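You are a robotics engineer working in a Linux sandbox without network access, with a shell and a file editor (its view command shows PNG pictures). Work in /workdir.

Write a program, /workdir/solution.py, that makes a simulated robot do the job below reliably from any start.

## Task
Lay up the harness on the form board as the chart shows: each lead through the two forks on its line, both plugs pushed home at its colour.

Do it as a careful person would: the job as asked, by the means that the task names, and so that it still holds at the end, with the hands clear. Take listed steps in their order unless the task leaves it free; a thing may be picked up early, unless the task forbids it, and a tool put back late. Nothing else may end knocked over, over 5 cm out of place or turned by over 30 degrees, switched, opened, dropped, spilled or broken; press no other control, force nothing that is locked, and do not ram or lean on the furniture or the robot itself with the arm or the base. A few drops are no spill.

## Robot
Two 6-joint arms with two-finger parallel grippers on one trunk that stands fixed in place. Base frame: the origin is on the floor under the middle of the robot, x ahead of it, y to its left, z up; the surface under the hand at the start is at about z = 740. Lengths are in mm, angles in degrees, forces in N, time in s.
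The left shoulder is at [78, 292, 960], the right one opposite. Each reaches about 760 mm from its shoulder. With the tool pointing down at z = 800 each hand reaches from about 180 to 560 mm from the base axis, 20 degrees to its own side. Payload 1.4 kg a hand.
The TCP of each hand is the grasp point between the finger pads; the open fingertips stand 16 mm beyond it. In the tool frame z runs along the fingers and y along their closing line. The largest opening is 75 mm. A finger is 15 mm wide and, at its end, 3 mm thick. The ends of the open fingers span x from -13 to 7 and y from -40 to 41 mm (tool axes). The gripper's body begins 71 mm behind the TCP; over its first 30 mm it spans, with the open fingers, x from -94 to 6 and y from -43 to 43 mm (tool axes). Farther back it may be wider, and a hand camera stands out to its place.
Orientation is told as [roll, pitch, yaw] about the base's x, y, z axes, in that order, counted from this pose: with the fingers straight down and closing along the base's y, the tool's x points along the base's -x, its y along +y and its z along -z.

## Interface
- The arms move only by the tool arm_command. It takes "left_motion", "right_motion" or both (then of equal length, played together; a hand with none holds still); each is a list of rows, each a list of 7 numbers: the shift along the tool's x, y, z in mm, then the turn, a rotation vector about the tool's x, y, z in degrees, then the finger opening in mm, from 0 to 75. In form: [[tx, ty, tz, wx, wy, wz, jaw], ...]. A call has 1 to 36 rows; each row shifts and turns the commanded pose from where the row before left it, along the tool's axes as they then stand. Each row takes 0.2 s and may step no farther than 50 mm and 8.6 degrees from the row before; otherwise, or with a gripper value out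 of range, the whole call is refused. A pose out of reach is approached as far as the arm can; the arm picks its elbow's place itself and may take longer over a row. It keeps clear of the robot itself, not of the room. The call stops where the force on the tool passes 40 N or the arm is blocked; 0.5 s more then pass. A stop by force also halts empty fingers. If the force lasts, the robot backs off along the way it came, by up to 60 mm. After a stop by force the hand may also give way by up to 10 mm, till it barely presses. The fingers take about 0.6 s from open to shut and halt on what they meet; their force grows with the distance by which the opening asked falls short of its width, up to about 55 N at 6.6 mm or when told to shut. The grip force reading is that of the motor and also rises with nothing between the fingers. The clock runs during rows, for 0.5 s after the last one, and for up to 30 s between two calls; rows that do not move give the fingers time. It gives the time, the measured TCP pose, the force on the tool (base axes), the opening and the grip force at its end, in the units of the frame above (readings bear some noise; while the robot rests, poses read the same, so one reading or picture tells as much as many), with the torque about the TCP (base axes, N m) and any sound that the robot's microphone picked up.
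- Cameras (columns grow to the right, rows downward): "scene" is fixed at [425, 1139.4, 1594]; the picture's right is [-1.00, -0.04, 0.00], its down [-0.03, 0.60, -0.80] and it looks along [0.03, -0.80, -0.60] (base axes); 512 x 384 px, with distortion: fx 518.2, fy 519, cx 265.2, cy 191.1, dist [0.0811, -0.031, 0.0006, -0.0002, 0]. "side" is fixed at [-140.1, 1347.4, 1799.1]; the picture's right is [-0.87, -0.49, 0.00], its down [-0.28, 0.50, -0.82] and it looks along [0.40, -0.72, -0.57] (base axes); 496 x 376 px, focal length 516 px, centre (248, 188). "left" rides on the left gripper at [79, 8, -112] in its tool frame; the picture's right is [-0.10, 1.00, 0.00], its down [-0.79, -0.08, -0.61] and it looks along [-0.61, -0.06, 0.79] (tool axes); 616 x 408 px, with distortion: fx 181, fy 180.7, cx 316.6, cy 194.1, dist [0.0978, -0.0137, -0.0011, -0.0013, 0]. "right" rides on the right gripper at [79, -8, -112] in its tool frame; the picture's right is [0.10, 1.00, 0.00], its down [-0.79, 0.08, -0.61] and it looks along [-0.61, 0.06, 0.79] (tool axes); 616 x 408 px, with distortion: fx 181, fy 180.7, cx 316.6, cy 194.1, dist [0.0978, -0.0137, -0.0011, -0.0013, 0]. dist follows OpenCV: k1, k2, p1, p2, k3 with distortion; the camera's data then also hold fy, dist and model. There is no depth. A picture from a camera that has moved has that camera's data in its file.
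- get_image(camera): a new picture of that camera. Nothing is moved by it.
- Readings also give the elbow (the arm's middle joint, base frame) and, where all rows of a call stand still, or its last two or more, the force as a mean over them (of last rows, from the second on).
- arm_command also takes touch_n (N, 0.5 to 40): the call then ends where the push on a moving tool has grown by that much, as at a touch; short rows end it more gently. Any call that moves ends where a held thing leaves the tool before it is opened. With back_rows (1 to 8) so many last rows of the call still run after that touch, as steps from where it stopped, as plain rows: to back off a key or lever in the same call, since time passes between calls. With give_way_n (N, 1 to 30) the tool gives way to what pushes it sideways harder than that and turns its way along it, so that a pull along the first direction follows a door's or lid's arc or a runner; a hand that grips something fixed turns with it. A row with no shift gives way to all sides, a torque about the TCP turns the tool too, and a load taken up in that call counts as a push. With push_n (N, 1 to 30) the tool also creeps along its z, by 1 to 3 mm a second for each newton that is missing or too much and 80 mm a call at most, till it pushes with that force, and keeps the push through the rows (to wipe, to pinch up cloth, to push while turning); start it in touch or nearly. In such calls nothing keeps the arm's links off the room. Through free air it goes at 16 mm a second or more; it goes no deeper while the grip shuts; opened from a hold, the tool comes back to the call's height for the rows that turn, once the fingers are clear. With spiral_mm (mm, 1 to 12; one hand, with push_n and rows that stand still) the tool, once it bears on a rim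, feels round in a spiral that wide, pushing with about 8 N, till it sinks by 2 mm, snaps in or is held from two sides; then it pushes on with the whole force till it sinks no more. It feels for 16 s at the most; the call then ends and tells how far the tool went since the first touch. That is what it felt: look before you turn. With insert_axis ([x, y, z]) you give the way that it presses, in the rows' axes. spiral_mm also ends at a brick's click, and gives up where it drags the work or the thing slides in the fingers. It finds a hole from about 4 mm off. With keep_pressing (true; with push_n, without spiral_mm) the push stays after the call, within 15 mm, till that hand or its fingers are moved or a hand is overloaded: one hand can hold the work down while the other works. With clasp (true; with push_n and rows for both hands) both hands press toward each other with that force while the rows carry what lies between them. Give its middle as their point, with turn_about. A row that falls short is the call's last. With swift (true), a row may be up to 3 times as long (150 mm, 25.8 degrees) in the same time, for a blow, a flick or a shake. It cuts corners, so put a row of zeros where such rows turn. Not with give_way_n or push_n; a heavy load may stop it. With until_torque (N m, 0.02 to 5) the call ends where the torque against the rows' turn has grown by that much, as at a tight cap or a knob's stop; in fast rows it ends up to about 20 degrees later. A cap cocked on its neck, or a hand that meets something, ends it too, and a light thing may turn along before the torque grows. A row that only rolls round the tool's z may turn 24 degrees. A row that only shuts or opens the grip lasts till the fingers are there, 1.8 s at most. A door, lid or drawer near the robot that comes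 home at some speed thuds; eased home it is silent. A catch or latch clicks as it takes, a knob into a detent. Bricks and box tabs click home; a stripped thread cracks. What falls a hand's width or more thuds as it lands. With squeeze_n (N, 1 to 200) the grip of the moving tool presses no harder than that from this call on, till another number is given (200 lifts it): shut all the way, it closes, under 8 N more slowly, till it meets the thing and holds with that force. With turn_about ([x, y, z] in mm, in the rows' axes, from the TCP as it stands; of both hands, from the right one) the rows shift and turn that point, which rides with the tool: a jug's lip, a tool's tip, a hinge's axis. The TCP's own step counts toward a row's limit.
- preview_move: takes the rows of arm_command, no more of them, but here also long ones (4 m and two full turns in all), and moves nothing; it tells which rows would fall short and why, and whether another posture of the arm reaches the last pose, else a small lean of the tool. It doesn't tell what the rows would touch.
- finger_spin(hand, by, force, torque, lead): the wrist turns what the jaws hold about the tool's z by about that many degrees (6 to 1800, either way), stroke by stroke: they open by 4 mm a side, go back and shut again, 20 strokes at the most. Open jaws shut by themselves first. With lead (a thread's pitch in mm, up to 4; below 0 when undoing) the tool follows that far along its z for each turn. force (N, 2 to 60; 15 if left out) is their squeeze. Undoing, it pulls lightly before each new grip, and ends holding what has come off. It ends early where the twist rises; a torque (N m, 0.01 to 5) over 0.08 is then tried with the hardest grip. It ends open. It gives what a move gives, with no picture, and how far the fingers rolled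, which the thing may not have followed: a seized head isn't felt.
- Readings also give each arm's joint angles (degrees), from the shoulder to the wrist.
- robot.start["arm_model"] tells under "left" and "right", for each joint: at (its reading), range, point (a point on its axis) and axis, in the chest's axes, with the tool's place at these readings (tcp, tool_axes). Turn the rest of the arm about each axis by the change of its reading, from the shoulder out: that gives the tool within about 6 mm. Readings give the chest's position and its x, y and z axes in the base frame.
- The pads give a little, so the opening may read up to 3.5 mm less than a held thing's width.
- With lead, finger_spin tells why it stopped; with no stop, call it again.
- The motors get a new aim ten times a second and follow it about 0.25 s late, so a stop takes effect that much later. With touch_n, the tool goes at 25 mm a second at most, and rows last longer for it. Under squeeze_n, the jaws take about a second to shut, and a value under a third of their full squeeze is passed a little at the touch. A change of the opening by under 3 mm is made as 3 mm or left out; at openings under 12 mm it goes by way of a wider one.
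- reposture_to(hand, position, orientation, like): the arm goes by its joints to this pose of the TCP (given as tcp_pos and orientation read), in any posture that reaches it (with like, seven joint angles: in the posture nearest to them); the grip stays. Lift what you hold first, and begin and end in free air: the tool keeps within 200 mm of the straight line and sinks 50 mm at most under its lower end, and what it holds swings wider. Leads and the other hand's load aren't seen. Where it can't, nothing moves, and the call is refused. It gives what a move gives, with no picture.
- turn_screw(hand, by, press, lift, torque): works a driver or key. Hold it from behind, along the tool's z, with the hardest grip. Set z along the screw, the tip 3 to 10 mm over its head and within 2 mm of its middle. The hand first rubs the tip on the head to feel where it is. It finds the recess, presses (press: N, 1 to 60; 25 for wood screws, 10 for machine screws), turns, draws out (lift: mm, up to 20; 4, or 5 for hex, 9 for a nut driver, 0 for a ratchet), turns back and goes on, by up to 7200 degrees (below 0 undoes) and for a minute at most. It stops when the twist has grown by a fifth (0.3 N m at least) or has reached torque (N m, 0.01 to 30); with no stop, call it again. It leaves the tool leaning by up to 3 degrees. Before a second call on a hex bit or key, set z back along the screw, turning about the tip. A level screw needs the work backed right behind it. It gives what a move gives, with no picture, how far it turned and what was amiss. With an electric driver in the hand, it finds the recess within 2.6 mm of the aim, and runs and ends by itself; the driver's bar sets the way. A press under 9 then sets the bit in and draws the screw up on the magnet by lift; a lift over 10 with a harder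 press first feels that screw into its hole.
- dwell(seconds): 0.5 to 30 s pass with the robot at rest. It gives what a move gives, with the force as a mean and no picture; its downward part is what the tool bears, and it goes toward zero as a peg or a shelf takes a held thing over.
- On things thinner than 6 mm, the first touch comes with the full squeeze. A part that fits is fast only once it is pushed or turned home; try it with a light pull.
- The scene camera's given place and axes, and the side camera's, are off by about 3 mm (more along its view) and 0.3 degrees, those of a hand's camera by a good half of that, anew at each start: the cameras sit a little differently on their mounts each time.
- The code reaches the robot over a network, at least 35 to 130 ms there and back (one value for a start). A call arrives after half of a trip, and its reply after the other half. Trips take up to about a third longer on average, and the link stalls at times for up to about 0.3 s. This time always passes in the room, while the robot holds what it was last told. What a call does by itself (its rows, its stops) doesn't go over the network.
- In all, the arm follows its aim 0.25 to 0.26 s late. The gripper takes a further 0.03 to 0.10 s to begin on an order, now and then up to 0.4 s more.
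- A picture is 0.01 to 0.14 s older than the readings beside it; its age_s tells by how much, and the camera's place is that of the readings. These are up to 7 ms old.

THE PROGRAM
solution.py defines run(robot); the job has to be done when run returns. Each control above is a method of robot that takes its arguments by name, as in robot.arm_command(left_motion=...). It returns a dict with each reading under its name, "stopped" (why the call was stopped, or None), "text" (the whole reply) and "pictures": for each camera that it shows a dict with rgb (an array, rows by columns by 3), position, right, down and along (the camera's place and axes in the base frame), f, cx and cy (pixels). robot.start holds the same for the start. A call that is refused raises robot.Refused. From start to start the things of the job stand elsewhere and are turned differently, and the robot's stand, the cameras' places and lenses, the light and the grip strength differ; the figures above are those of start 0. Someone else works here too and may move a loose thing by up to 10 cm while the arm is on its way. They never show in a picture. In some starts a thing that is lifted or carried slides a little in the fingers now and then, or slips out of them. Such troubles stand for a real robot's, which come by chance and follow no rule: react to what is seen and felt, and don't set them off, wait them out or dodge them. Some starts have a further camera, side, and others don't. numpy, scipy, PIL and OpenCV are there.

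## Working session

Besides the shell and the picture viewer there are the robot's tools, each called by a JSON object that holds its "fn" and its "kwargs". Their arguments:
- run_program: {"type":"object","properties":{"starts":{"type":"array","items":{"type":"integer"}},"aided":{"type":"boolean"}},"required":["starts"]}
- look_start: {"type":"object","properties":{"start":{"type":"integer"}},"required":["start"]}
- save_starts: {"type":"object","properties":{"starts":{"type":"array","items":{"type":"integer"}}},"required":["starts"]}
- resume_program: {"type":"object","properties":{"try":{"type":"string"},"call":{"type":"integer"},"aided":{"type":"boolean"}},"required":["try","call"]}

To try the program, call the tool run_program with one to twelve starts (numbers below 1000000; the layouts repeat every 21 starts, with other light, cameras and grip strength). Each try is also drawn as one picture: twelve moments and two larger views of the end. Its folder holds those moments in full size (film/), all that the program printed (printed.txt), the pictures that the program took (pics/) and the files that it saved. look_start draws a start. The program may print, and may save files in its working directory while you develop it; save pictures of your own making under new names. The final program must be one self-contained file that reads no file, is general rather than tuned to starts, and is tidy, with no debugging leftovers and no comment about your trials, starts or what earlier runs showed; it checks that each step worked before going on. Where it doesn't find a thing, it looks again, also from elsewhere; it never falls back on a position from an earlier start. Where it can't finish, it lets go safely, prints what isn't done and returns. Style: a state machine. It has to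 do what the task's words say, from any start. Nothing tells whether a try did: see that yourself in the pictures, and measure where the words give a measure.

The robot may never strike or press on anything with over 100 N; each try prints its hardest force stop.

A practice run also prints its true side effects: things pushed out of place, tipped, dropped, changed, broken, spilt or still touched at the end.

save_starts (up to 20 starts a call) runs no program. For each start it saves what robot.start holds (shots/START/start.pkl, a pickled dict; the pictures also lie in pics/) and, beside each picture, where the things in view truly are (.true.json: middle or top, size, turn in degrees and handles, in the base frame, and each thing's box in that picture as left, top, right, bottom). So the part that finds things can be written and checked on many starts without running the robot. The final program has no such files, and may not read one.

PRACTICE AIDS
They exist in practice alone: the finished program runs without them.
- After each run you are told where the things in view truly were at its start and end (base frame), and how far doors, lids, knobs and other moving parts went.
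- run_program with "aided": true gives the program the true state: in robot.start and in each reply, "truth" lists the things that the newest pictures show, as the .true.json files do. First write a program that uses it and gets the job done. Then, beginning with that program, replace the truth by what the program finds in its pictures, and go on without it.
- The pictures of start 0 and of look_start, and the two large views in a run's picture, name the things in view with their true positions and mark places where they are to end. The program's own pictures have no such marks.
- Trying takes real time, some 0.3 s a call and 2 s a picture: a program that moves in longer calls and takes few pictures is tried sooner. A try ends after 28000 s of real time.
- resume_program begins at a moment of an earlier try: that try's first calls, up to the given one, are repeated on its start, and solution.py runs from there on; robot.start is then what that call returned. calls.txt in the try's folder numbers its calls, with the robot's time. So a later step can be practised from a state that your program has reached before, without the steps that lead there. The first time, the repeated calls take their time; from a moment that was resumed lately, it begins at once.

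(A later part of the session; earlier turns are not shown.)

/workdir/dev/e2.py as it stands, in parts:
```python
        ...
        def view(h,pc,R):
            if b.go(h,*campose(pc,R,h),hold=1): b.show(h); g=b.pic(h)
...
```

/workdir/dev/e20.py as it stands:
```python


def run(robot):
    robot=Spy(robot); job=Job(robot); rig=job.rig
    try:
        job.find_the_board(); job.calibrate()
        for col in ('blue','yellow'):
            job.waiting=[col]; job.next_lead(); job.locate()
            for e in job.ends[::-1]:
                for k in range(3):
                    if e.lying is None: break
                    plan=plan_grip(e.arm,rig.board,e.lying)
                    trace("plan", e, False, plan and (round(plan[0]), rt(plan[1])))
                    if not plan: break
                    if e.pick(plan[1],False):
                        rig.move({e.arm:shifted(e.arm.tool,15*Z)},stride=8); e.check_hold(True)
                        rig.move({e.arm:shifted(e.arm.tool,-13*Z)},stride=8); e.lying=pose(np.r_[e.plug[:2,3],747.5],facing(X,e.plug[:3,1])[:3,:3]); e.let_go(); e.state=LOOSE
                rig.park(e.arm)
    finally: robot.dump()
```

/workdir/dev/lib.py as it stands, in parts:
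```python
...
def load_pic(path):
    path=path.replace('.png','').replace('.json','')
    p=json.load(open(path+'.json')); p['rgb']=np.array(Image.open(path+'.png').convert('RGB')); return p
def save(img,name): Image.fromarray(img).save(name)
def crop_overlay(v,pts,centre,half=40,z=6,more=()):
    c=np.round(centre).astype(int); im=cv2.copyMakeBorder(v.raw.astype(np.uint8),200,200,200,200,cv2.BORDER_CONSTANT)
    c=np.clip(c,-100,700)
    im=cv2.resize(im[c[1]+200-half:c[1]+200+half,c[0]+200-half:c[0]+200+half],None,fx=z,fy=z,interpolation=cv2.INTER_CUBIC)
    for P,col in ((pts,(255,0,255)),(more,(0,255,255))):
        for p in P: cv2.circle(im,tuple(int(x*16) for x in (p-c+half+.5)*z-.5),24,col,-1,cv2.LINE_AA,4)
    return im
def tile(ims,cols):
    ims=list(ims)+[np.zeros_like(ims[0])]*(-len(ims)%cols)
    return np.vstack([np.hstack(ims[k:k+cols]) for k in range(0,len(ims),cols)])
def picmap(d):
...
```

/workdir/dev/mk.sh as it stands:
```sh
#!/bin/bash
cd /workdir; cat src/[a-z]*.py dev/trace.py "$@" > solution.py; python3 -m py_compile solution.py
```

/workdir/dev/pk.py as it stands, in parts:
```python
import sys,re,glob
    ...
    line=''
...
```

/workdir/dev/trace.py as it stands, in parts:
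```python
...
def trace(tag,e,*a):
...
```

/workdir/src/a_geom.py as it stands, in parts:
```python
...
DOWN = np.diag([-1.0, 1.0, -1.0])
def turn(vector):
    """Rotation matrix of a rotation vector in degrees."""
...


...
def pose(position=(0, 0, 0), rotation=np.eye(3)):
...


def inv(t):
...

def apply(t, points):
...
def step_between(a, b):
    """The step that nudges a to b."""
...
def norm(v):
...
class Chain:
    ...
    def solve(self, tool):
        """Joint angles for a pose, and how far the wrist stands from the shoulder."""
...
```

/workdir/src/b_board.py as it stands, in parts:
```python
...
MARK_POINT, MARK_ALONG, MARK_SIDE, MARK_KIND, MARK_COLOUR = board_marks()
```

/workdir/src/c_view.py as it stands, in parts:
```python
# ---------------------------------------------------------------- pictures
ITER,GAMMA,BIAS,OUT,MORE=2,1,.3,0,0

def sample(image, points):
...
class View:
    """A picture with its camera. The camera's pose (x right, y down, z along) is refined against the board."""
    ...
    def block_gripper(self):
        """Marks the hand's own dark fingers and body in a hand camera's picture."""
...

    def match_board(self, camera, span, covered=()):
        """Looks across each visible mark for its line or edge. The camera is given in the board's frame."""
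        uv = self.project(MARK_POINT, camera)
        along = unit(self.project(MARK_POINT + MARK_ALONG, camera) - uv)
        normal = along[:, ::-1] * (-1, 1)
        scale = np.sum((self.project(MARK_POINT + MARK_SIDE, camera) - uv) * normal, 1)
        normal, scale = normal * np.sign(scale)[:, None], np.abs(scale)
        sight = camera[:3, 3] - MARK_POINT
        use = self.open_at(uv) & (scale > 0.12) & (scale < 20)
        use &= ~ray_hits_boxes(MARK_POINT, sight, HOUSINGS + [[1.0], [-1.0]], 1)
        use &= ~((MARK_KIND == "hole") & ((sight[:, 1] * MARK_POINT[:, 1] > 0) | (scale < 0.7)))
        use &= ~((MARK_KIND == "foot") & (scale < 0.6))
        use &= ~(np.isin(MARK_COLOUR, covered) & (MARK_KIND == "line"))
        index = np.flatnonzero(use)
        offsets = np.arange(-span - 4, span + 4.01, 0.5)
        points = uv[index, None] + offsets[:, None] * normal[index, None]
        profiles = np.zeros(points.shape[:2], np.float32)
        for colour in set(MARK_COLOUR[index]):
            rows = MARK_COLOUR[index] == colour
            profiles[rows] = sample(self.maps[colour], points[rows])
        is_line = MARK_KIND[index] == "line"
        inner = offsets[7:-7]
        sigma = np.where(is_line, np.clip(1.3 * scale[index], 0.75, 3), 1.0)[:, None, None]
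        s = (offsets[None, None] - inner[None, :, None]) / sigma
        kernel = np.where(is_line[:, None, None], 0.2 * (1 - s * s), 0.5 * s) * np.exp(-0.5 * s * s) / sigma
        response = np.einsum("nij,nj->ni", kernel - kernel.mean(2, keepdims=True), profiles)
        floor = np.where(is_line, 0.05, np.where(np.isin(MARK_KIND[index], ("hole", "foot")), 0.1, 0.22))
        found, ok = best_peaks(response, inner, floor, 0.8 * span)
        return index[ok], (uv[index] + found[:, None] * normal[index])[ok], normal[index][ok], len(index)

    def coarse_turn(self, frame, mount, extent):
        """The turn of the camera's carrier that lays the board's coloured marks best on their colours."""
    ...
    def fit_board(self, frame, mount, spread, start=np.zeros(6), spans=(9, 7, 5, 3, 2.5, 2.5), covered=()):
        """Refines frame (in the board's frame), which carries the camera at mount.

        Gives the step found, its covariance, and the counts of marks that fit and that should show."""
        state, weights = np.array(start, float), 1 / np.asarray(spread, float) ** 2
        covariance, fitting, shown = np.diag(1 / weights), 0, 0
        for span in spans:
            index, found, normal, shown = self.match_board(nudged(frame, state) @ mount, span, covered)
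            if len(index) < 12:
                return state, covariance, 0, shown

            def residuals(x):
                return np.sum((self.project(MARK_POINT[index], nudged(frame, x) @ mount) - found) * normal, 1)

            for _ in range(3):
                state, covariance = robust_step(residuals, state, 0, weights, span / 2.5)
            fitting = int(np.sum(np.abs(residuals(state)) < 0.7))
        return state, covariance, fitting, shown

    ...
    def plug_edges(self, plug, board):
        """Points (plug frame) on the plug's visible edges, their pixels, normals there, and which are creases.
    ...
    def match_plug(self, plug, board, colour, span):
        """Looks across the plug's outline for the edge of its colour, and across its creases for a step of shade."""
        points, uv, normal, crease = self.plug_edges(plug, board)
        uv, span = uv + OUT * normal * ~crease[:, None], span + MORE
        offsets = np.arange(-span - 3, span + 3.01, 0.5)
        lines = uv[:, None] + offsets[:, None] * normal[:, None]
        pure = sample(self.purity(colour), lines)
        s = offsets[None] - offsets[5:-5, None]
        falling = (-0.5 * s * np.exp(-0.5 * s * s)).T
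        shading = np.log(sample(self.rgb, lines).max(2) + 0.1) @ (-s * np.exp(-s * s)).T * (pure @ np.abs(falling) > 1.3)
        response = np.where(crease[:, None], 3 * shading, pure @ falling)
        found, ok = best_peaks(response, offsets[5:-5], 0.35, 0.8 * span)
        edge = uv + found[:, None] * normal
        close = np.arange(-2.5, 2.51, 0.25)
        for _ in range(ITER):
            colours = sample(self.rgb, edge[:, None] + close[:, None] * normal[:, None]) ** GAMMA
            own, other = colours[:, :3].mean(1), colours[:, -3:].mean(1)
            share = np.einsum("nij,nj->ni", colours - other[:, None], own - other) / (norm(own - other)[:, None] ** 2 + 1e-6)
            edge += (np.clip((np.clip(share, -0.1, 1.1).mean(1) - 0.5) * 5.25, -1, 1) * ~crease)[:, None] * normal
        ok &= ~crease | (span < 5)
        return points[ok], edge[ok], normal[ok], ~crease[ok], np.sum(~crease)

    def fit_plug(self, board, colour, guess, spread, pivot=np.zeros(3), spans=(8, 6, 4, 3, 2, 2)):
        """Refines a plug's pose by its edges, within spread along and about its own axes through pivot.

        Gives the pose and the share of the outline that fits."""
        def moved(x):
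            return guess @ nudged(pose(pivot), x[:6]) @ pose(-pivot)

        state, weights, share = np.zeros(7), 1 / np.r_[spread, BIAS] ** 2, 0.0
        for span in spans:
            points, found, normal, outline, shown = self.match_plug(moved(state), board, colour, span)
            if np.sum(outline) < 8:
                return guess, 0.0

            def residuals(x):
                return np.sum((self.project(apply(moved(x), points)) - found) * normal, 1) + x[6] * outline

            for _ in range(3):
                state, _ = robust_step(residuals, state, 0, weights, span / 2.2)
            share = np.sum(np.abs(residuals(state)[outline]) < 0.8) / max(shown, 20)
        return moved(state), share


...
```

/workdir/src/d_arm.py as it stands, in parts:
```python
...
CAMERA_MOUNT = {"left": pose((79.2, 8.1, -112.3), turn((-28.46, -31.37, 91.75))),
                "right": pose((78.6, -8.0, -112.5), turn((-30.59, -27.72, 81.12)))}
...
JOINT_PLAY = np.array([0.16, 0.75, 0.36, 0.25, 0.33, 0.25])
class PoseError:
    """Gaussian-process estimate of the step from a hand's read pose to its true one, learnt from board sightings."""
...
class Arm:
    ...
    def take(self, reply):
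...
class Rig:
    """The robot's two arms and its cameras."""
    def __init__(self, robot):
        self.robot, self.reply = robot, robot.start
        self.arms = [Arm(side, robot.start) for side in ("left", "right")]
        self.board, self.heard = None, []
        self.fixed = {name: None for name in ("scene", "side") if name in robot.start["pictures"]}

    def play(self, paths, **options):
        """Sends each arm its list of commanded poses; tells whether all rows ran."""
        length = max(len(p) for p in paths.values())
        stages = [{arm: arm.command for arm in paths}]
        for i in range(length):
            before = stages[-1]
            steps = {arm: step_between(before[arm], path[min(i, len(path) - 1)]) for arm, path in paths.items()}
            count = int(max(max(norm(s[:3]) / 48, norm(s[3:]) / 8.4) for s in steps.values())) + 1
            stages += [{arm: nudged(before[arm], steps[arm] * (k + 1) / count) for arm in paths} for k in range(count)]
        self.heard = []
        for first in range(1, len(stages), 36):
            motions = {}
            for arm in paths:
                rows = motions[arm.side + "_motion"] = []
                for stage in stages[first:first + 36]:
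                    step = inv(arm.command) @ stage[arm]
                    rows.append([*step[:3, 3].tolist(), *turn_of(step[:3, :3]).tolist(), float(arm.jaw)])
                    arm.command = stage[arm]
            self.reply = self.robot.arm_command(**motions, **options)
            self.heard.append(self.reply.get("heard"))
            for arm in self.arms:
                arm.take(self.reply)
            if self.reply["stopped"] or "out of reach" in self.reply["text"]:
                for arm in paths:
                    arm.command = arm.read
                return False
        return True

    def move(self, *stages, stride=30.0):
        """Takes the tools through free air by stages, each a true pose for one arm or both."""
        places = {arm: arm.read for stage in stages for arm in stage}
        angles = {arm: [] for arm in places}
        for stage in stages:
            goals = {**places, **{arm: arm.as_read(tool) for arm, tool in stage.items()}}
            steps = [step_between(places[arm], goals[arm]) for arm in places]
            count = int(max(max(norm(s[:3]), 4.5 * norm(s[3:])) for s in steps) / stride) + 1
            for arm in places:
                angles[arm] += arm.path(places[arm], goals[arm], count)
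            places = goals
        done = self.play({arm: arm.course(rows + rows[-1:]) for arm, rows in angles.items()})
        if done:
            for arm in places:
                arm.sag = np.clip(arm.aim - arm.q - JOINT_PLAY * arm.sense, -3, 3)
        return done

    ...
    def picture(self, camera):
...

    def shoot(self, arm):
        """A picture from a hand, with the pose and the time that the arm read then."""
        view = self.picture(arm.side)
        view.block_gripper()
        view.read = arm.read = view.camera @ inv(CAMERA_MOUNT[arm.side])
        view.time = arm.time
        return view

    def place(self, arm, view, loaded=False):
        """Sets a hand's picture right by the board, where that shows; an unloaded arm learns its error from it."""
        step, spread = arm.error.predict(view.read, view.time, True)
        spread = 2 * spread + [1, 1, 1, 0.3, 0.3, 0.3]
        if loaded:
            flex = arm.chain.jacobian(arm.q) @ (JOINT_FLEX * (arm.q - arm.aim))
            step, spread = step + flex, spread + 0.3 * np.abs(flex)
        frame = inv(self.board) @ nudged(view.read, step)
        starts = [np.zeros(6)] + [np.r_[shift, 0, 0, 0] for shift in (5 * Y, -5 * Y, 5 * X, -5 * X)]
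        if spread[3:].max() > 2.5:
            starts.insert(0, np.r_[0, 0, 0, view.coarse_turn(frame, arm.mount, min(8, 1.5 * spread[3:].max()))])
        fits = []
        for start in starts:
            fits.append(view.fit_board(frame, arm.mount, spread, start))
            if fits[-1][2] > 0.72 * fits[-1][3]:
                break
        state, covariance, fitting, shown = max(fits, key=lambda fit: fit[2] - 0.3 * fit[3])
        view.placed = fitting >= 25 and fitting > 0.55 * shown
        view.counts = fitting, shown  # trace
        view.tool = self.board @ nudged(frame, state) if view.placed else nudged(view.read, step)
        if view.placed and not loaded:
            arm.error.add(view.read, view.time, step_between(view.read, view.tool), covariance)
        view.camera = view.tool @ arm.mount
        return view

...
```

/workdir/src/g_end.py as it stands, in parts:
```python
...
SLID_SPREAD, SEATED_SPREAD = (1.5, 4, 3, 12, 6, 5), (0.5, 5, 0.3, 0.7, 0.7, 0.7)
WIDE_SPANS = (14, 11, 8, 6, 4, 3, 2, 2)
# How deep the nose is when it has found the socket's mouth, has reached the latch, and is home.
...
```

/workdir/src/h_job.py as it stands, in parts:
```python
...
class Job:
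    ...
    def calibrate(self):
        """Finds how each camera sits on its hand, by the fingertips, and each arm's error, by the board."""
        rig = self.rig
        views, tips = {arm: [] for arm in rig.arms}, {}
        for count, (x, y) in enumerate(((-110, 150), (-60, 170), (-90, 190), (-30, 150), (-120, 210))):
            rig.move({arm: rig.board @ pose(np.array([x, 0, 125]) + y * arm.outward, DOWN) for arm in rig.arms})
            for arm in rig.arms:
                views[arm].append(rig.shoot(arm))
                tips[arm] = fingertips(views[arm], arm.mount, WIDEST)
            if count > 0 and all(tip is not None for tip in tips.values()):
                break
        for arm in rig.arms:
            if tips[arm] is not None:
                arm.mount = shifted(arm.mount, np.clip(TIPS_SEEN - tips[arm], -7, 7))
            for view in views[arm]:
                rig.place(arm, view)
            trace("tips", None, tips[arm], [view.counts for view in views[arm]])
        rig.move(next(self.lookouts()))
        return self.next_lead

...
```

```bash
cd /workdir; python3 - <<'E'
p='src/c_view.py'; s=open(p).read()
s=s.replace("ITER,GAMMA,BIAS,OUT,MORE=2,1,.3,0,0\n","").replace("range(ITER)","range(3)").replace(" ** GAMMA","").replace("BIAS","0.6")
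s=s.replace("        uv, span = uv + OUT * normal * ~crease[:, None], span + MORE\n","        uv = uv + 0.7 * normal * ~crease[:, None]\n")
s=s.replace("spans=(8, 6, 4, 3, 2, 2)","spans=(8, 6, 4, 3, 2.5, 2.5)")
s=s.replace("floor = np.where(is_line, 0.05,","floor = np.where(is_line, 0.035,")
s=s.replace(", span, covered=())",", span)").replace("        use &= ~(np.isin(MARK_COLOUR, covered) & (MARK_KIND == \"line\"))\n","").replace(", covered=()):","):").replace(", span, covered)",", span)")
open(p,'w').write(s)
p='src/g_end.py'; s=open(p).read()
s=s.replace("WIDE_SPANS = (14, 11, 8, 6, 4, 3, 2, 2)","WIDE_SPANS = (14, 11, 8, 6, 4, 3, 2.5, 2.5)")
open(p,'w').write(s)
p='src/d_arm.py'; s=open(p).read()
a=s.index("            self.reply = self.robot.arm_command(**motions, **options)"); b=s.index("    def move(self")
s=s[:a]+'''            if not self.send(**motions):
                self.send(**{arm.side + "_motion": [[0, 0, 0, 0, 0, 0, float(arm.jaw)]] * 4 for arm in paths})
                for arm in paths:
                    arm.command, arm.sag = arm.read, np.zeros(6)
                return False
        return True

    def send(self, **motions):
        reply = self.robot.arm_command(**motions)
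        self.heard.append(reply.get("heard"))
        for arm in self.arms:
            arm.take(reply)
        return not reply["stopped"] and "out of reach" not in reply["text"]

'''+s[b:]
s=s.replace("def play(self, paths, **options):","def play(self, paths):").replace("self.robot, self.reply = robot, robot.start","self.robot = robot")
s=s.replace('''        """Sends each arm its list of commanded poses; tells whether all rows ran."""''','''        """Sends each arm its list of commanded poses; tells whether all rows ran.

        After a stop, the robot goes on from where it has come to rest."""''')
s=s.replace("arm.sag = np.clip(arm.aim - arm.q - JOINT_PLAY * arm.sense, -3, 3)","""excess = arm.aim - arm.q - JOINT_PLAY * arm.sense - arm.sag
                arm.sag = np.clip(arm.sag + excess * (0.5 if np.abs(excess).max() < 1 else 1), -6, 6)""")
a=s.index("        starts = [np.zeros(6)] + "); b=s.index("        view.counts =")
s=s[:a]+'''
        def starts():
            if spread[3:].max() < 2.5:
                yield np.zeros(6)
            yield np.r_[0, 0, 0, view.coarse_turn(frame, arm.mount, np.clip(1.5 * spread[3:].max(), 2, 8))]
            yield from (np.r_[shift, 0, 0, 0] for shift in (5 * Y, -5 * Y, 5 * X, -5 * X))

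        fits = []
        for start in starts():
            fits.append(view.fit_board(frame, arm.mount, spread, start))
            if fits[-1][2] > 0.7 * fits[-1][3]:
                break
        state, covariance, fitting, shown = max(fits, key=lambda fit: fit[2] - 0.3 * fit[3])
        view.placed = fitting >= 25 and fitting > 0.5 * shown
'''+s[b:]
open(p,'w').write(s)
E
python3 - <<'E'
exec(open('/workdir/dev/lib.py').read())
fs=[f for f in sorted(glob.glob('/workdir/runs/020_start10/pics/*left.png'))][1:5]; print(fs)
save(cv2.resize(tile([load_pic(f)['rgb'][:300] for f in fs],2),None,fx=.8,fy=.8),'/workdir/tmp/m.png')
st=pickle.load(open('/workdir/shots/10/start.pkl','rb'))
class R: start=st
rig=Rig(R); rig.board=pose([538,-2.5,752],turn(.2*Z)); a=rig.arms[0]
for f in fs:
    v=View(load_pic(f)); v.block_gripper(); v.read=v.camera@inv(CAMERA_MOUNT['left']); v.time=0; a.error=PoseError(a.chain); rig.place(a,v); print(v.counts,step_between(v.read,v.tool),v.read[:3,3])
E
```

```text
['/workdir/runs/020_start10/pics/002_left.png', '/workdir/runs/020_start10/pics/005_left.png', '/workdir/runs/020_start10/pics/011_left.png', '/workdir/runs/020_start10/pics/028_left.png']
(340, 366) [ 8.69  1.57 -0.44  1.09  1.72 -0.57] [426.11 146.7  874.72]
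(357, 393) [ 9.1   0.46 -0.9   0.92  1.68 -0.54] [479.18 165.14 877.16]
(172, 177) [ 7.68 -5.01 -3.24 -0.04  2.18 -0.51] [396.38 327.66 934.29]
(216, 227) [ 7.47 -9.38 -3.96 -0.44  2.13 -0.39] [348.9  402.54 830.88]
```

View /workdir/tmp/m.png

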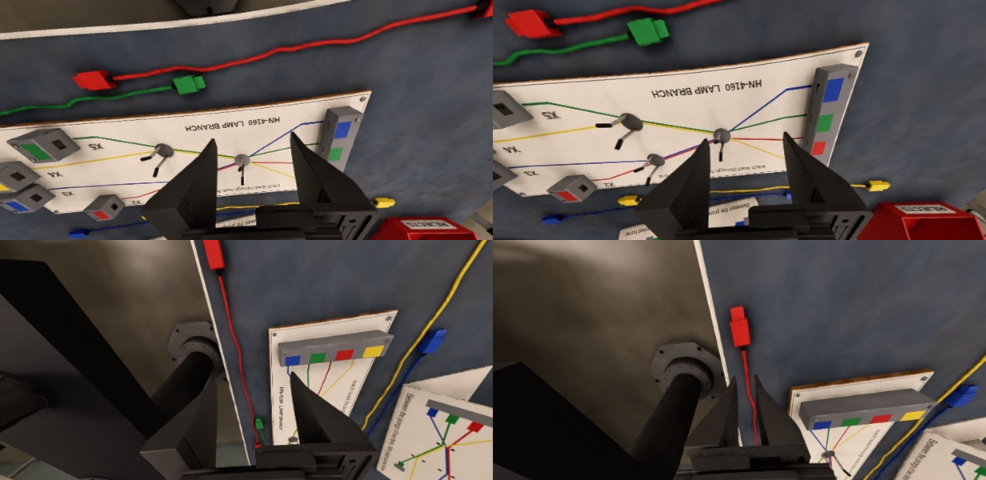

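```bash
cd /workdir; python3 - <<'E'
exec(open('/workdir/dev/lib.py').read())
fs=[f for f in sorted(glob.glob('/workdir/runs/020_start3/pics/*left.png'))][1:5]
save(cv2.resize(tile([load_pic(f)['rgb'][:300] for f in fs],2),None,fx=.8,fy=.8),'/workdir/tmp/m.png')
st=pickle.load(open('/workdir/shots/3/start.pkl','rb'))
class R: start=st
rig=Rig(R); rig.board=pose([526,-100.5,752],turn(.25*Z)); a=rig.arms[0]
for reset in (1,0):
  for f in fs:
    v=View(load_pic(f)); v.block_gripper(); v.read=v.camera@inv(CAMERA_MOUNT['left']); v.time=0
    if reset or f==fs[0]: a.error=PoseError(a.chain)
    rig.place(a,v); print(v.counts,step_between(v.read,v.tool),v.read[:3,3],a.chain.solve(v.read)[0])
E
```

```text
(369, 384) [-8.65 -5.51  2.34 -1.32 -2.38  1.22] [411.56  50.76 876.53] [32.19 49.07 58.51 73.25 89.94 32.31]
(446, 461) [  3.2  -10.21  17.63  -2.85  -5.75   1.3 ] [466.03  69.33 870.01] [27.11 65.   30.06 85.63 89.99 27.49]
(342, 352) [-22.49   2.22 -10.4    0.3    0.33   1.18] [436.46  87.74 883.83] [26.79 45.14 63.27 68.61 90.03 26.92]
(281, 295) [ 1.61 -6.79  9.68 -2.29 -4.9   1.53] [455.89  71.73 817.09] [27.52 71.96 29.64 85.   90.27 27.51]
(369, 384) [-8.65 -5.51  2.34 -1.32 -2.38  1.22] [411.56  50.76 876.53] [32.19 49.07 58.51 73.25 89.94 32.31]
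(57, 432) [-8.53 -5.52  2.34 -1.12 -2.47  1.21] [466.03  69.33 870.01] [27.11 65.   30.06 85.63 89.99 27.49]
(342, 352) [-22.5    2.18 -10.37   0.3    0.33   1.18] [436.46  87.74 883.83] [26.79 45.14 63.27 68.61 90.03 26.92]
(13, 242) [-14.73  -1.7   -3.03  -0.37  -1.14   1.  ] [455.89  71.73 817.09] [27.52 71.96 29.64 85.   90.27 27.51]
```

View /workdir/tmp/m.png

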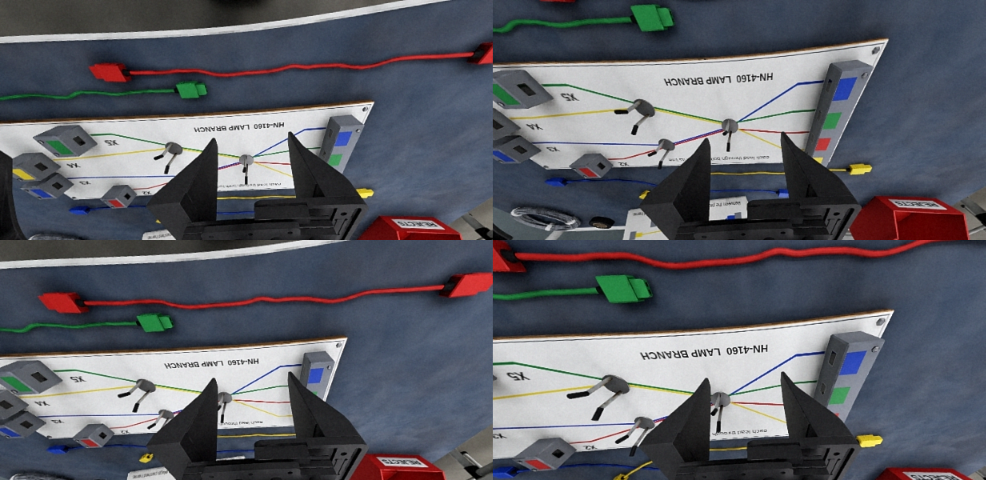

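```bash
cd /workdir; python3 - <<'E'
p='src/d_arm.py'; s=open(p).read()
a=s.index("    def shoot(self"); b=s.index("    def place(self")
s=s[:a]+'''    def shoot(self, arm):
        """A picture from a hand at rest, with the pose and the time that the arm read then."""
        for _ in range(4):
            view, before = self.picture(arm.side), arm.read
            view.read = arm.read = view.camera @ inv(CAMERA_MOUNT[arm.side])
            if norm((arm.read - before)[:3, 3]) < 1.5:
                break
            trace("moving", None, (arm.read - before)[:3, 3])
        view.time = arm.time
        view.block_gripper()
        return view

'''+s[b:]
open(p,'w').write(s)
p='src/h_job.py'; s=open(p).read()
s=s.replace("((-110, 150), (-60, 170), (-90, 190), (-30, 150), (-120, 210))","((-150, 150), (-110, 175), (-135, 200), (-95, 155), (-165, 185))")
s=s.replace("rig.move({arm: rig.board @ pose(np.array([x, 0, 125]) + y * arm.outward, DOWN) for arm in rig.arms})","""rig.move({arm: rig.board @ pose(np.array([x, 0, 125]) + y * arm.outward, turn(-15 * Y) @ DOWN)
                      for arm in rig.arms})""")
open(p,'w').write(s)
E
bash dev/mk.sh dev/e20.py
```

```text
(no output)
```

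{"fn": "run_program", "kwargs": {"starts": [1,3,13,17], "aided": true}}

```text
start 1: the program ran to its end; ended at 227 s after 169 calls; force stops 2, the hardest at 40 N; side effects: none; picture: runs/021_start1/film.png
truly, at the start (base frame, mm): red lead middle [360.0, 209.0, 743.0]; red plug middle [366.0, 454.0, 747.0], turned -1.0 degrees; red plug middle [354.0, -36.0, 747.0], turned 179.0 degrees; blue lead middle [660.0, -74.0, 743.0]; blue plug middle [661.0, 233.0, 747.0], turned 0.0 degrees; blue plug middle [658.0, -381.0, 747.0], turned 180.0 degrees; yellow lead middle [749.0, 187.0, 743.0]; yellow plug middle [784.0, 482.0, 747.0], turned -7.0 degrees; yellow plug middle [713.0, -108.0, 747.0], turned 173.0 degrees; green lead middle [393.0, -187.0, 743.0]; green plug middle [384.0, 48.0, 747.0], turned 2.0 degrees; green plug middle [402.0, -422.0, 747.0], turned -178.0 degrees
truly, at the end (base frame, mm): red lead middle [360.0, 209.0, 743.0]; red plug middle [366.0, 454.0, 747.0], turned -1.0 degrees; red plug middle [354.0, -36.0, 747.0], turned 179.0 degrees; blue lead middle [661.0, -83.0, 743.0]; blue plug middle [661.0, 224.0, 747.0], turned -1.0 degrees; blue plug middle [659.0, -391.0, 747.0], turned 180.0 degrees; yellow lead middle [753.0, 197.0, 743.0]; yellow plug middle [794.0, 491.0, 747.0], turned -12.0 degrees; yellow plug middle [727.0, -99.0, 747.0], turned 176.0 degrees; green lead middle [393.0, -187.0, 743.0]; green plug middle [384.0, 48.0, 747.0], turned 2.0 degrees; green plug middle [402.0, -422.0, 747.0], turned -178.0 degrees
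real 311

start 3: the program ran to its end; ended at 190 s after 146 calls; force stops 0; side effects: none; picture: runs/021_start3/film.png
truly, at the start (base frame, mm): red lead middle [370.0, 97.0, 743.0]; red plug middle [380.0, 342.0, 747.0], turned -2.0 degrees; red plug middle [360.0, -148.0, 747.0], turned 178.0 degrees; blue lead middle [733.0, -159.0, 743.0]; blue plug middle [768.0, 145.0, 747.0], turned -6.0 degrees; blue plug middle [688.0, -460.0, 747.0], turned 177.0 degrees; yellow lead middle [690.0, 5.0, 743.0]; yellow plug middle [666.0, 299.0, 747.0], turned 7.0 degrees; yellow plug middle [765.0, -273.0, 748.0], turned -146.0 degrees; green lead middle [389.0, -286.0, 743.0]; green plug middle [385.0, -50.0, 747.0], turned 1.0 degrees; green plug middle [392.0, -521.0, 747.0], turned -179.0 degrees
truly, at the end (base frame, mm): red lead middle [370.0, 97.0, 743.0]; red plug middle [380.0, 342.0, 747.0], turned -2.0 degrees; red plug middle [360.0, -148.0, 747.0], turned 178.0 degrees; blue lead middle [733.0, -189.0, 743.0]; blue plug middle [776.0, 115.0, 747.0], turned -12.0 degrees; blue plug middle [704.0, -495.0, 747.0], turned 177.0 degrees; yellow lead middle [712.0, 16.0, 743.0]; yellow plug middle [677.0, 310.0, 747.0], turned -1.0 degrees; yellow plug middle [775.0, -274.0, 747.0], turned -165.0 degrees; green lead middle [389.0, -286.0, 743.0]; green plug middle [385.0, -50.0, 747.0], turned 1.0 degrees; green plug middle [392.0, -521.0, 747.0], turned -179.0 degrees
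real 280

start 13: the program ran to its end; ended at 184 s after 144 calls; force stops 1, the hardest at 40 N; side effects: none; picture: runs/021_start13/film.png
truly, at the start (base frame, mm): red lead middle [384.0, 209.0, 743.0]; red plug middle [402.0, 454.0, 747.0], turned -4.0 degrees; red plug middle [365.0, -35.0, 747.0], turned 176.0 degrees; blue lead middle [745.0, -48.0, 743.0]; blue plug middle [758.0, 259.0, 747.0], turned -2.0 degrees; blue plug middle [732.0, -355.0, 747.0], turned 178.0 degrees; yellow lead middle [671.0, 187.0, 743.0]; yellow plug middle [618.0, 479.0, 747.0], turned 10.0 degrees; yellow plug middle [724.0, -106.0, 747.0], turned -170.0 degrees; green lead middle [404.0, -180.0, 743.0]; green plug middle [398.0, 55.0, 747.0], turned 2.0 degrees; green plug middle [411.0, -415.0, 747.0], turned -178.0 degrees
truly, at the end (base frame, mm): red lead middle [384.0, 209.0, 743.0]; red plug middle [402.0, 454.0, 747.0], turned -4.0 degrees; red plug middle [365.0, -35.0, 747.0], turned 176.0 degrees; blue lead middle [756.0, -68.0, 743.0]; blue plug middle [764.0, 239.0, 747.0], turned -8.0 degrees; blue plug middle [761.0, -375.0, 747.0], turned -177.0 degrees; yellow lead middle [674.0, 199.0, 743.0]; yellow plug middle [610.0, 489.0, 747.0], turned 12.0 degrees; yellow plug middle [740.0, -91.0, 747.0], turned -167.0 degrees; green lead middle [404.0, -180.0, 743.0]; green plug middle [398.0, 55.0, 747.0], turned 2.0 degrees; green plug middle [411.0, -415.0, 747.0], turned -178.0 degrees
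real 255

start 17: the program ran to its end; ended at 204 s after 160 calls; force stops 1, the hardest at 40 N; side effects: none; picture: runs/021_start17/film.png
truly, at the start (base frame, mm): red lead middle [353.0, 167.0, 743.0]; red plug middle [357.0, 412.0, 747.0], turned -1.0 degrees; red plug middle [349.0, -78.0, 747.0], turned 179.0 degrees; blue lead middle [757.0, -38.0, 743.0]; blue plug middle [795.0, 267.0, 747.0], turned -7.0 degrees; blue plug middle [719.0, -343.0, 747.0], turned 173.0 degrees; yellow lead middle [705.0, 202.0, 743.0]; yellow plug middle [696.0, 499.0, 747.0], turned 2.0 degrees; yellow plug middle [714.0, -95.0, 747.0], turned -178.0 degrees; green lead middle [391.0, -127.0, 743.0]; green plug middle [386.0, 109.0, 747.0], turned 1.0 degrees; green plug middle [396.0, -362.0, 747.0], turned -179.0 degrees
truly, at the end (base frame, mm): red lead middle [353.0, 167.0, 743.0]; red plug middle [357.0, 412.0, 747.0], turned -1.0 degrees; red plug middle [349.0, -78.0, 747.0], turned 179.0 degrees; blue lead middle [757.0, -48.0, 743.0]; blue plug middle [800.0, 256.0, 747.0], turned -12.0 degrees; blue plug middle [721.0, -354.0, 747.0], turned 173.0 degrees; yellow lead middle [713.0, 171.0, 743.0]; yellow plug middle [707.0, 469.0, 747.0], turned 0.0 degrees; yellow plug middle [723.0, -126.0, 747.0], turned -179.0 degrees; green lead middle [391.0, -127.0, 743.0]; green plug middle [386.0, 109.0, 747.0], turned 1.0 degrees; green plug middle [396.0, -362.0, 747.0], turned -179.0 degrees
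real 307
```

```bash
cd /workdir; sed -i "s/        elif w\[1\]=='sight'.*/        elif w[1]=='low': line+=' L'+','.join(f'{x:.0f}' for x in N(l[l.index('['):]))\n        elif w[1]=='hold': line+=' H'+str(N(l[l.index('boot'):])[6])/" dev/pk.py; python3 dev/pk.py 021 | cut -c1-3,7-; grep -h tips runs/021*/trace.txt | cut -c1-60| paste -sd' '; grep -c moving runs/021*/trace.txt | paste -sd' '
```

```text
 1  bB F (28,-25/0) L-1,0,1 [5,0,13 w5.8 0.9] H5.8
 1  bB F (30,-25/0) L2,0,-1 [2,0,10 w6.8 0.8] H6.8
 1  bB F (30,-30/0) L0,-1,-1 [2,0,12 w6.8 0.8] H6.8
 1  bA F (41,-30/0)
 1  bA F (30,25/0) L-0,-1,-2 [3,-0,12 w6.8 0.9] H6.8
 1  bA F (30,30/0) L-1,-0,-1 [3,-1,12 w6.8 0.9] H6.8
 1  yB F (103,-45/-20) L2,1,-3 [-2,1,19 w5.0 0.3]
 1  yB F (94,-50/-10) L1,2,-3 #115F [8,1,18 w0.0 0.8]
 1  yB F (90,-55/0) L0,0,-2 #127F [9,-0,18 w0.0 0.8]
 1  yA F (95,55/0) L1,2,2 [-6,-7,34 w0.0 0.8]
 1  yA F (120,60/-10) L1,2,3 [-3,-2,29 w0.0 0.8]
 1  yA F (120,60/-10) L1,2,3 [-4,1,29 w0.0 0.8]

 3  bB F (33,-30/0) L-1,2,0 [2,1,14 w7.0 0.9] H7.0
 3  bB F (40,-30/0) L0,1,0 [2,0,13 w7.0 0.9] H7.0
 3  bB F (42,-35/0) L-2,1,2 [-12,6,10 w7.3 0.0]
 3  bA F (102,60/0)
 3  bA F (119,60/-10) L-0,-0,1 [-3,-0,26 w0.0 0.7]
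 3  bA F (118,60/-10) L-0,1,-0 [-7,-3,28 w0.0 0.8]
 3  yB F (61,-40/0) L-1,0,-0 [1,-0,18 w6.8 0.8]
 3  yB F (71,-45/0) L1,-0,-3 [-0,0,18 w7.0 0.8]
 3  yB F (80,-50/0) L2,0,-2 [-1,-3,26 w0.0 0.8]
 3  yA F (35,30/0) L6,-2,4 [-3,5,17 w2.4 0.2]
 3  yA F (51,35/0)
 3  yA F (45,30/-10) L-1,1,-1 [4,-1,13 w6.2 0.7] H6.2

13  bB F (62,-45/0) L-1,0,1 [-12,7,12 w0.0 0.0]
13  bB F (68,-45/0) L1,0,0 [-13,7,12 w0.0 0.0]
13  bB F (73,-45/0) L0,-0,-4 [-14,4,11 w0.0 0.0]
13  bA F (80,50/0)
13  bA F (78,50/0) L-0,-0,-1 [-1,-1,20 w6.4 0.6]
13  bA F (80,50/0) L1,-0,1 #64F [2,-0,15 w6.4 0.8] H6.4
13  yB F (93,-50/-10) L-1,-1,1 [-14,6,17 w0.0 0.0]
13  yB F (84,-50/0) L-1,-1,-1 [-13,9,12 w0.0 0.0]
13  yB F (91,-55/0)
13  yA F (20,20/0) L0,-0,0 [7,-0,10 w5.2 0.9] H5.2
13  yA F (20,20/0) L-1,-0,-2 [5,-0,10 w6.0 0.9] H6.0
13  yA F (20,20/0) L0,0,0 [5,-0,11 w5.6 0.9] H5.6

17  bB F (53,-40/0) L-1,1,3 [0,0,17 w7.1 0.8] H7.1
17  bB F (55,-40/0) L-0,-0,-2 [0,0,16 w7.1 0.8] H7.1
17  bB F (53,-40/0) L0,-1,-1 #48F [1,0,17 w7.0 0.8] H7.0
17  bA F (94,55/0)
17  bA F (101,60/0) L2,-2,3 [-4,-2,28 w6.5 0.7]
17  bA F (103,60/0) L1,-2,3 [-1,-1,27 w5.4 0.7]
17  yB F (86,-45/-10) L0,1,1 [2,1,16 w6.5 0.8] H6.5
17  yB F (72,-45/0) L2,1,-2 [-8,5,9 w4.8 0.0]
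17  yB F (72,-45/0) L2,0,-2 [2,0,14 w6.8 0.8] H6.8
17  yA F (41,35/0)
17  yA F (38,30/0) L0,-0,0 [2,-0,12 w7.0 0.8] H7.0
17  yA F (42,30/0) L0,-1,-3 [2,-0,13 w7.0 0.9] H7.0
6 tips  [ 4.  -1.5 10.3] [(261, 384), (329, 419)] 6 tips  [9.1 0.2 9.4] [(364, 420), (369, 401)] 6 tips  [7.1 1.8 9.1] [(356, 393), (404, 436)] 6 tips  [ 5.3 -2.   8. ] [(367, 450), (357, 420)] 6 tips  [ 7.   0.3 12.8] [(331, 388), (351, 385)] 6 tips  [ 4.8 -0.2 12.8] [(325, 409), (343, 394)] 6 tips  [ 6.4 -1.3 13.6] [(353, 389), (403, 434)] 6 tips  [ 7.1 -0.2 10.9] [(335, 401), (350, 388)]
runs/021_start1/trace.txt:1 runs/021_start13/trace.txt:0 runs/021_start17/trace.txt:0 runs/021_start3/trace.txt:0
```

```bash
cd /workdir; cat > dev/sh.py <<'E'
exec(open('/workdir/dev/lib.py').read())
ims=[]
for a in sys.argv[2:]:
    d,tag,name,k=a.split(':'); M=picmap(d); EV=[e for e in pickle.load(open(f'/workdir/runs/{d}/ev.pkl','rb')) if e[1]==tag and e[2][0]+'AB'[e[3]]==name]
    n,tag,col,i,cam,tool,p,s,t,board=EV[int(k)]; v=View(load_pic(M[n])); v.block_gripper(); v.camera=cam
    ims.append(crop_overlay(v,v.plug_edges(p,board)[1],v.centre+(0,-35),55,2.4)); print(a,n,t and (t['centre'],t['yaw'],t['tilt'],t['foot_top_z']),'tip',apply(tool,[5.5,0,16]))
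save(tile(ims,int(sys.argv[1])),'/workdir/tmp/m.png')
E
python3 dev/sh.py 4 021_start17:shut:bA:0 021_start1:shut:yA:0 021_start13:shut:bB:0 021_start13:shut:yB:0 021_start3:shut:bA:0 021_start3:shut:yB:0 021_start1:shut:yB:1 021_start17:shut:bB:0;  sed -n '/^10[0-9] plan/,/^117/p' runs/021_start1/trace.txt | sed 's/  */ /g; s/\[ /[/g' | cut -c1-150
```

```text
021_start17:shut:bA:0 70 ([797.0, 248.0, 748.0], -11.0, 88, [740.0, 757.0]) tip [798.04 223.87 754.12]
021_start1:shut:yA:0 144 ([784.0, 479.0, 747.0], -9.0, 90, [740.0, 755.0]) tip [773.94 466.05 760.45]
021_start13:shut:bB:0 20 ([744.0, -368.0, 747.0], -179.0, 90, [740.0, 755.0]) tip [ 743.33 -350.34  750.04]
021_start13:shut:yB:0 87 ([738.0, -118.0, 747.0], -164.0, 90, [740.0, 755.0]) tip [ 733.02 -100.53  751.35]
021_start3:shut:bA:0 63 ([773.0, 115.0, 747.0], -10.0, 90, [740.0, 755.0]) tip [761.41 115.8  750.35]
021_start3:shut:yB:0 91 ([773.0, -285.0, 748.0], -156.0, 90, [740.0, 755.0]) tip [ 764.34 -267.3   748.87]
021_start1:shut:yB:1 118 ([726.0, -115.0, 747.0], -179.0, 90, [740.0, 755.0]) tip [720.78 -92.54 751.44]
021_start17:shut:bB:0 22 ([723.0, -357.0, 748.0], 172.0, 89, [740.0, 756.0]) tip [ 732.64 -346.16  748.5 ]
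108 plan yB False (94, '-50/-10')
110 sight yB (75, 79) 0.86 err [2. -0.3 0.8] y2 p-1
110 ~ [-0.9 2.2 -7.1 0.9 0.1 0.1]
112 ~ [-2.1 2.1 -6.7 -0.1 0.5 0.2]
113 ~ [-2.8 -0.3 -5.1 -0.6 1. -0.3]
114 low yB [1. 2.2 -2.8]
 # 115 stopped in row 9 (right hand): the force on the tool passed its limit at 40 N (the readings are from after the stop); the commanded pose is now
118 shut yB (33, 35) 0.83 boot [8.5 1.1 18.3] [-51.9 10. 3.8] w 0.0 err [2.6 -1.2 1.1] y4 p-2 [0.5 0. -0.4]
120 plan yB False (90, '-55/0')
122 sight yB (43, 45) 0.89 err [2.4 0.7 1.1] y4 p-2
122 ~ [2.3 6.3 -2.4 0.3 -0.5 -0.8]
124 ~ [-1.7 -0.2 -3. -0. 0.2 0.2]
125 ~ [-0.1 -1.1 -2.4 0.1 0.3 0.3]
126 low yB [0.4 0.3 -1.8]
 # 127 stopped in row 9 (right hand): the force on the tool passed its limit at 40 N (the readings are from after the stop); the commanded pose is now
130 shut yB (21, 21) 0.86 boot [8.9 -0.1 18.5] [-55.7 7.1 4.3] w 0.0 err [3.1 -0.4 1.2] y1 p0 [0.5 -0.5 -0.2]
133 plan yA False (95, '55/0')
135 sight yA (30, 30) 0.95 err [4.6 0.2 0.5] y-0 p0
137 sight yA (12, 12) 0.87 err [4.5 -1.4 0.5] y1 p0
137 ~ [0.5 -2.7 -1.5 0.1 -0.9 0.9]
139 ~ [-0.1 -0.8 -2.7 -0.2 -0.4 0.5]
140 ~ [-1.5 -2.5 -2.5 -0.4 0.9 -0.4]
141 low yA [1.1 1.9 2.2]
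144 shut yA (0, 0) 0.84 boot [-5.9 -6.9 33.6] [67.4 -4.4 2.9] w 0.0 err [10.6 -5.6 0.9] y3 p2 [1.4 0.8 1.8]
146 plan yA False (120, '60/-10')
148 sight yA (0, 2) 0.92 err [3.4 -1.8 0.6] y2 p2
148 ~ [-7.6 3.3 -7.2 0.4 -0.9 -1. ]
150 ~ [-1.6 -0.8 -5.3 -0.1 0.2 0.2]
151 ~ [-1. -1.4 -3.3 -0.4 0.2 -0.3]
152 low yA [1.2 1.7 3.1]
155 shut yA (0, 0) 0.86 boot [-3.3 -1.6 28.9] [57.3 -2.7 1.7] w 0.0 err [6.9 -5.4 1.3] y4 p3 [0.6 -0.5 0.3]
157 plan yA False (120, '60/-10')
159 sight yA (0, 2) 0.97 err [3.2 -2.5 1.1] y3 p3
159 ~ [-3.6 2.7 -3.8 0.3 -0.1 -0.8]
161 ~ [-3.1 0.5 -10.7 -0.5 0.8 0.4]
162 ~ [-1.8 -0.5 -3.2 -0.6 0.6 -0.9]
163 low yA [1.3 2.4 2.8]
166 shut yA (0, 0) 0.84 boot [-3.5 1.3 29.1] [55.4 -2.9 1.9] w 0.0 err [5.5 -1.4 1.8] y5 p4 [1.8 1.2 -0.8]
```

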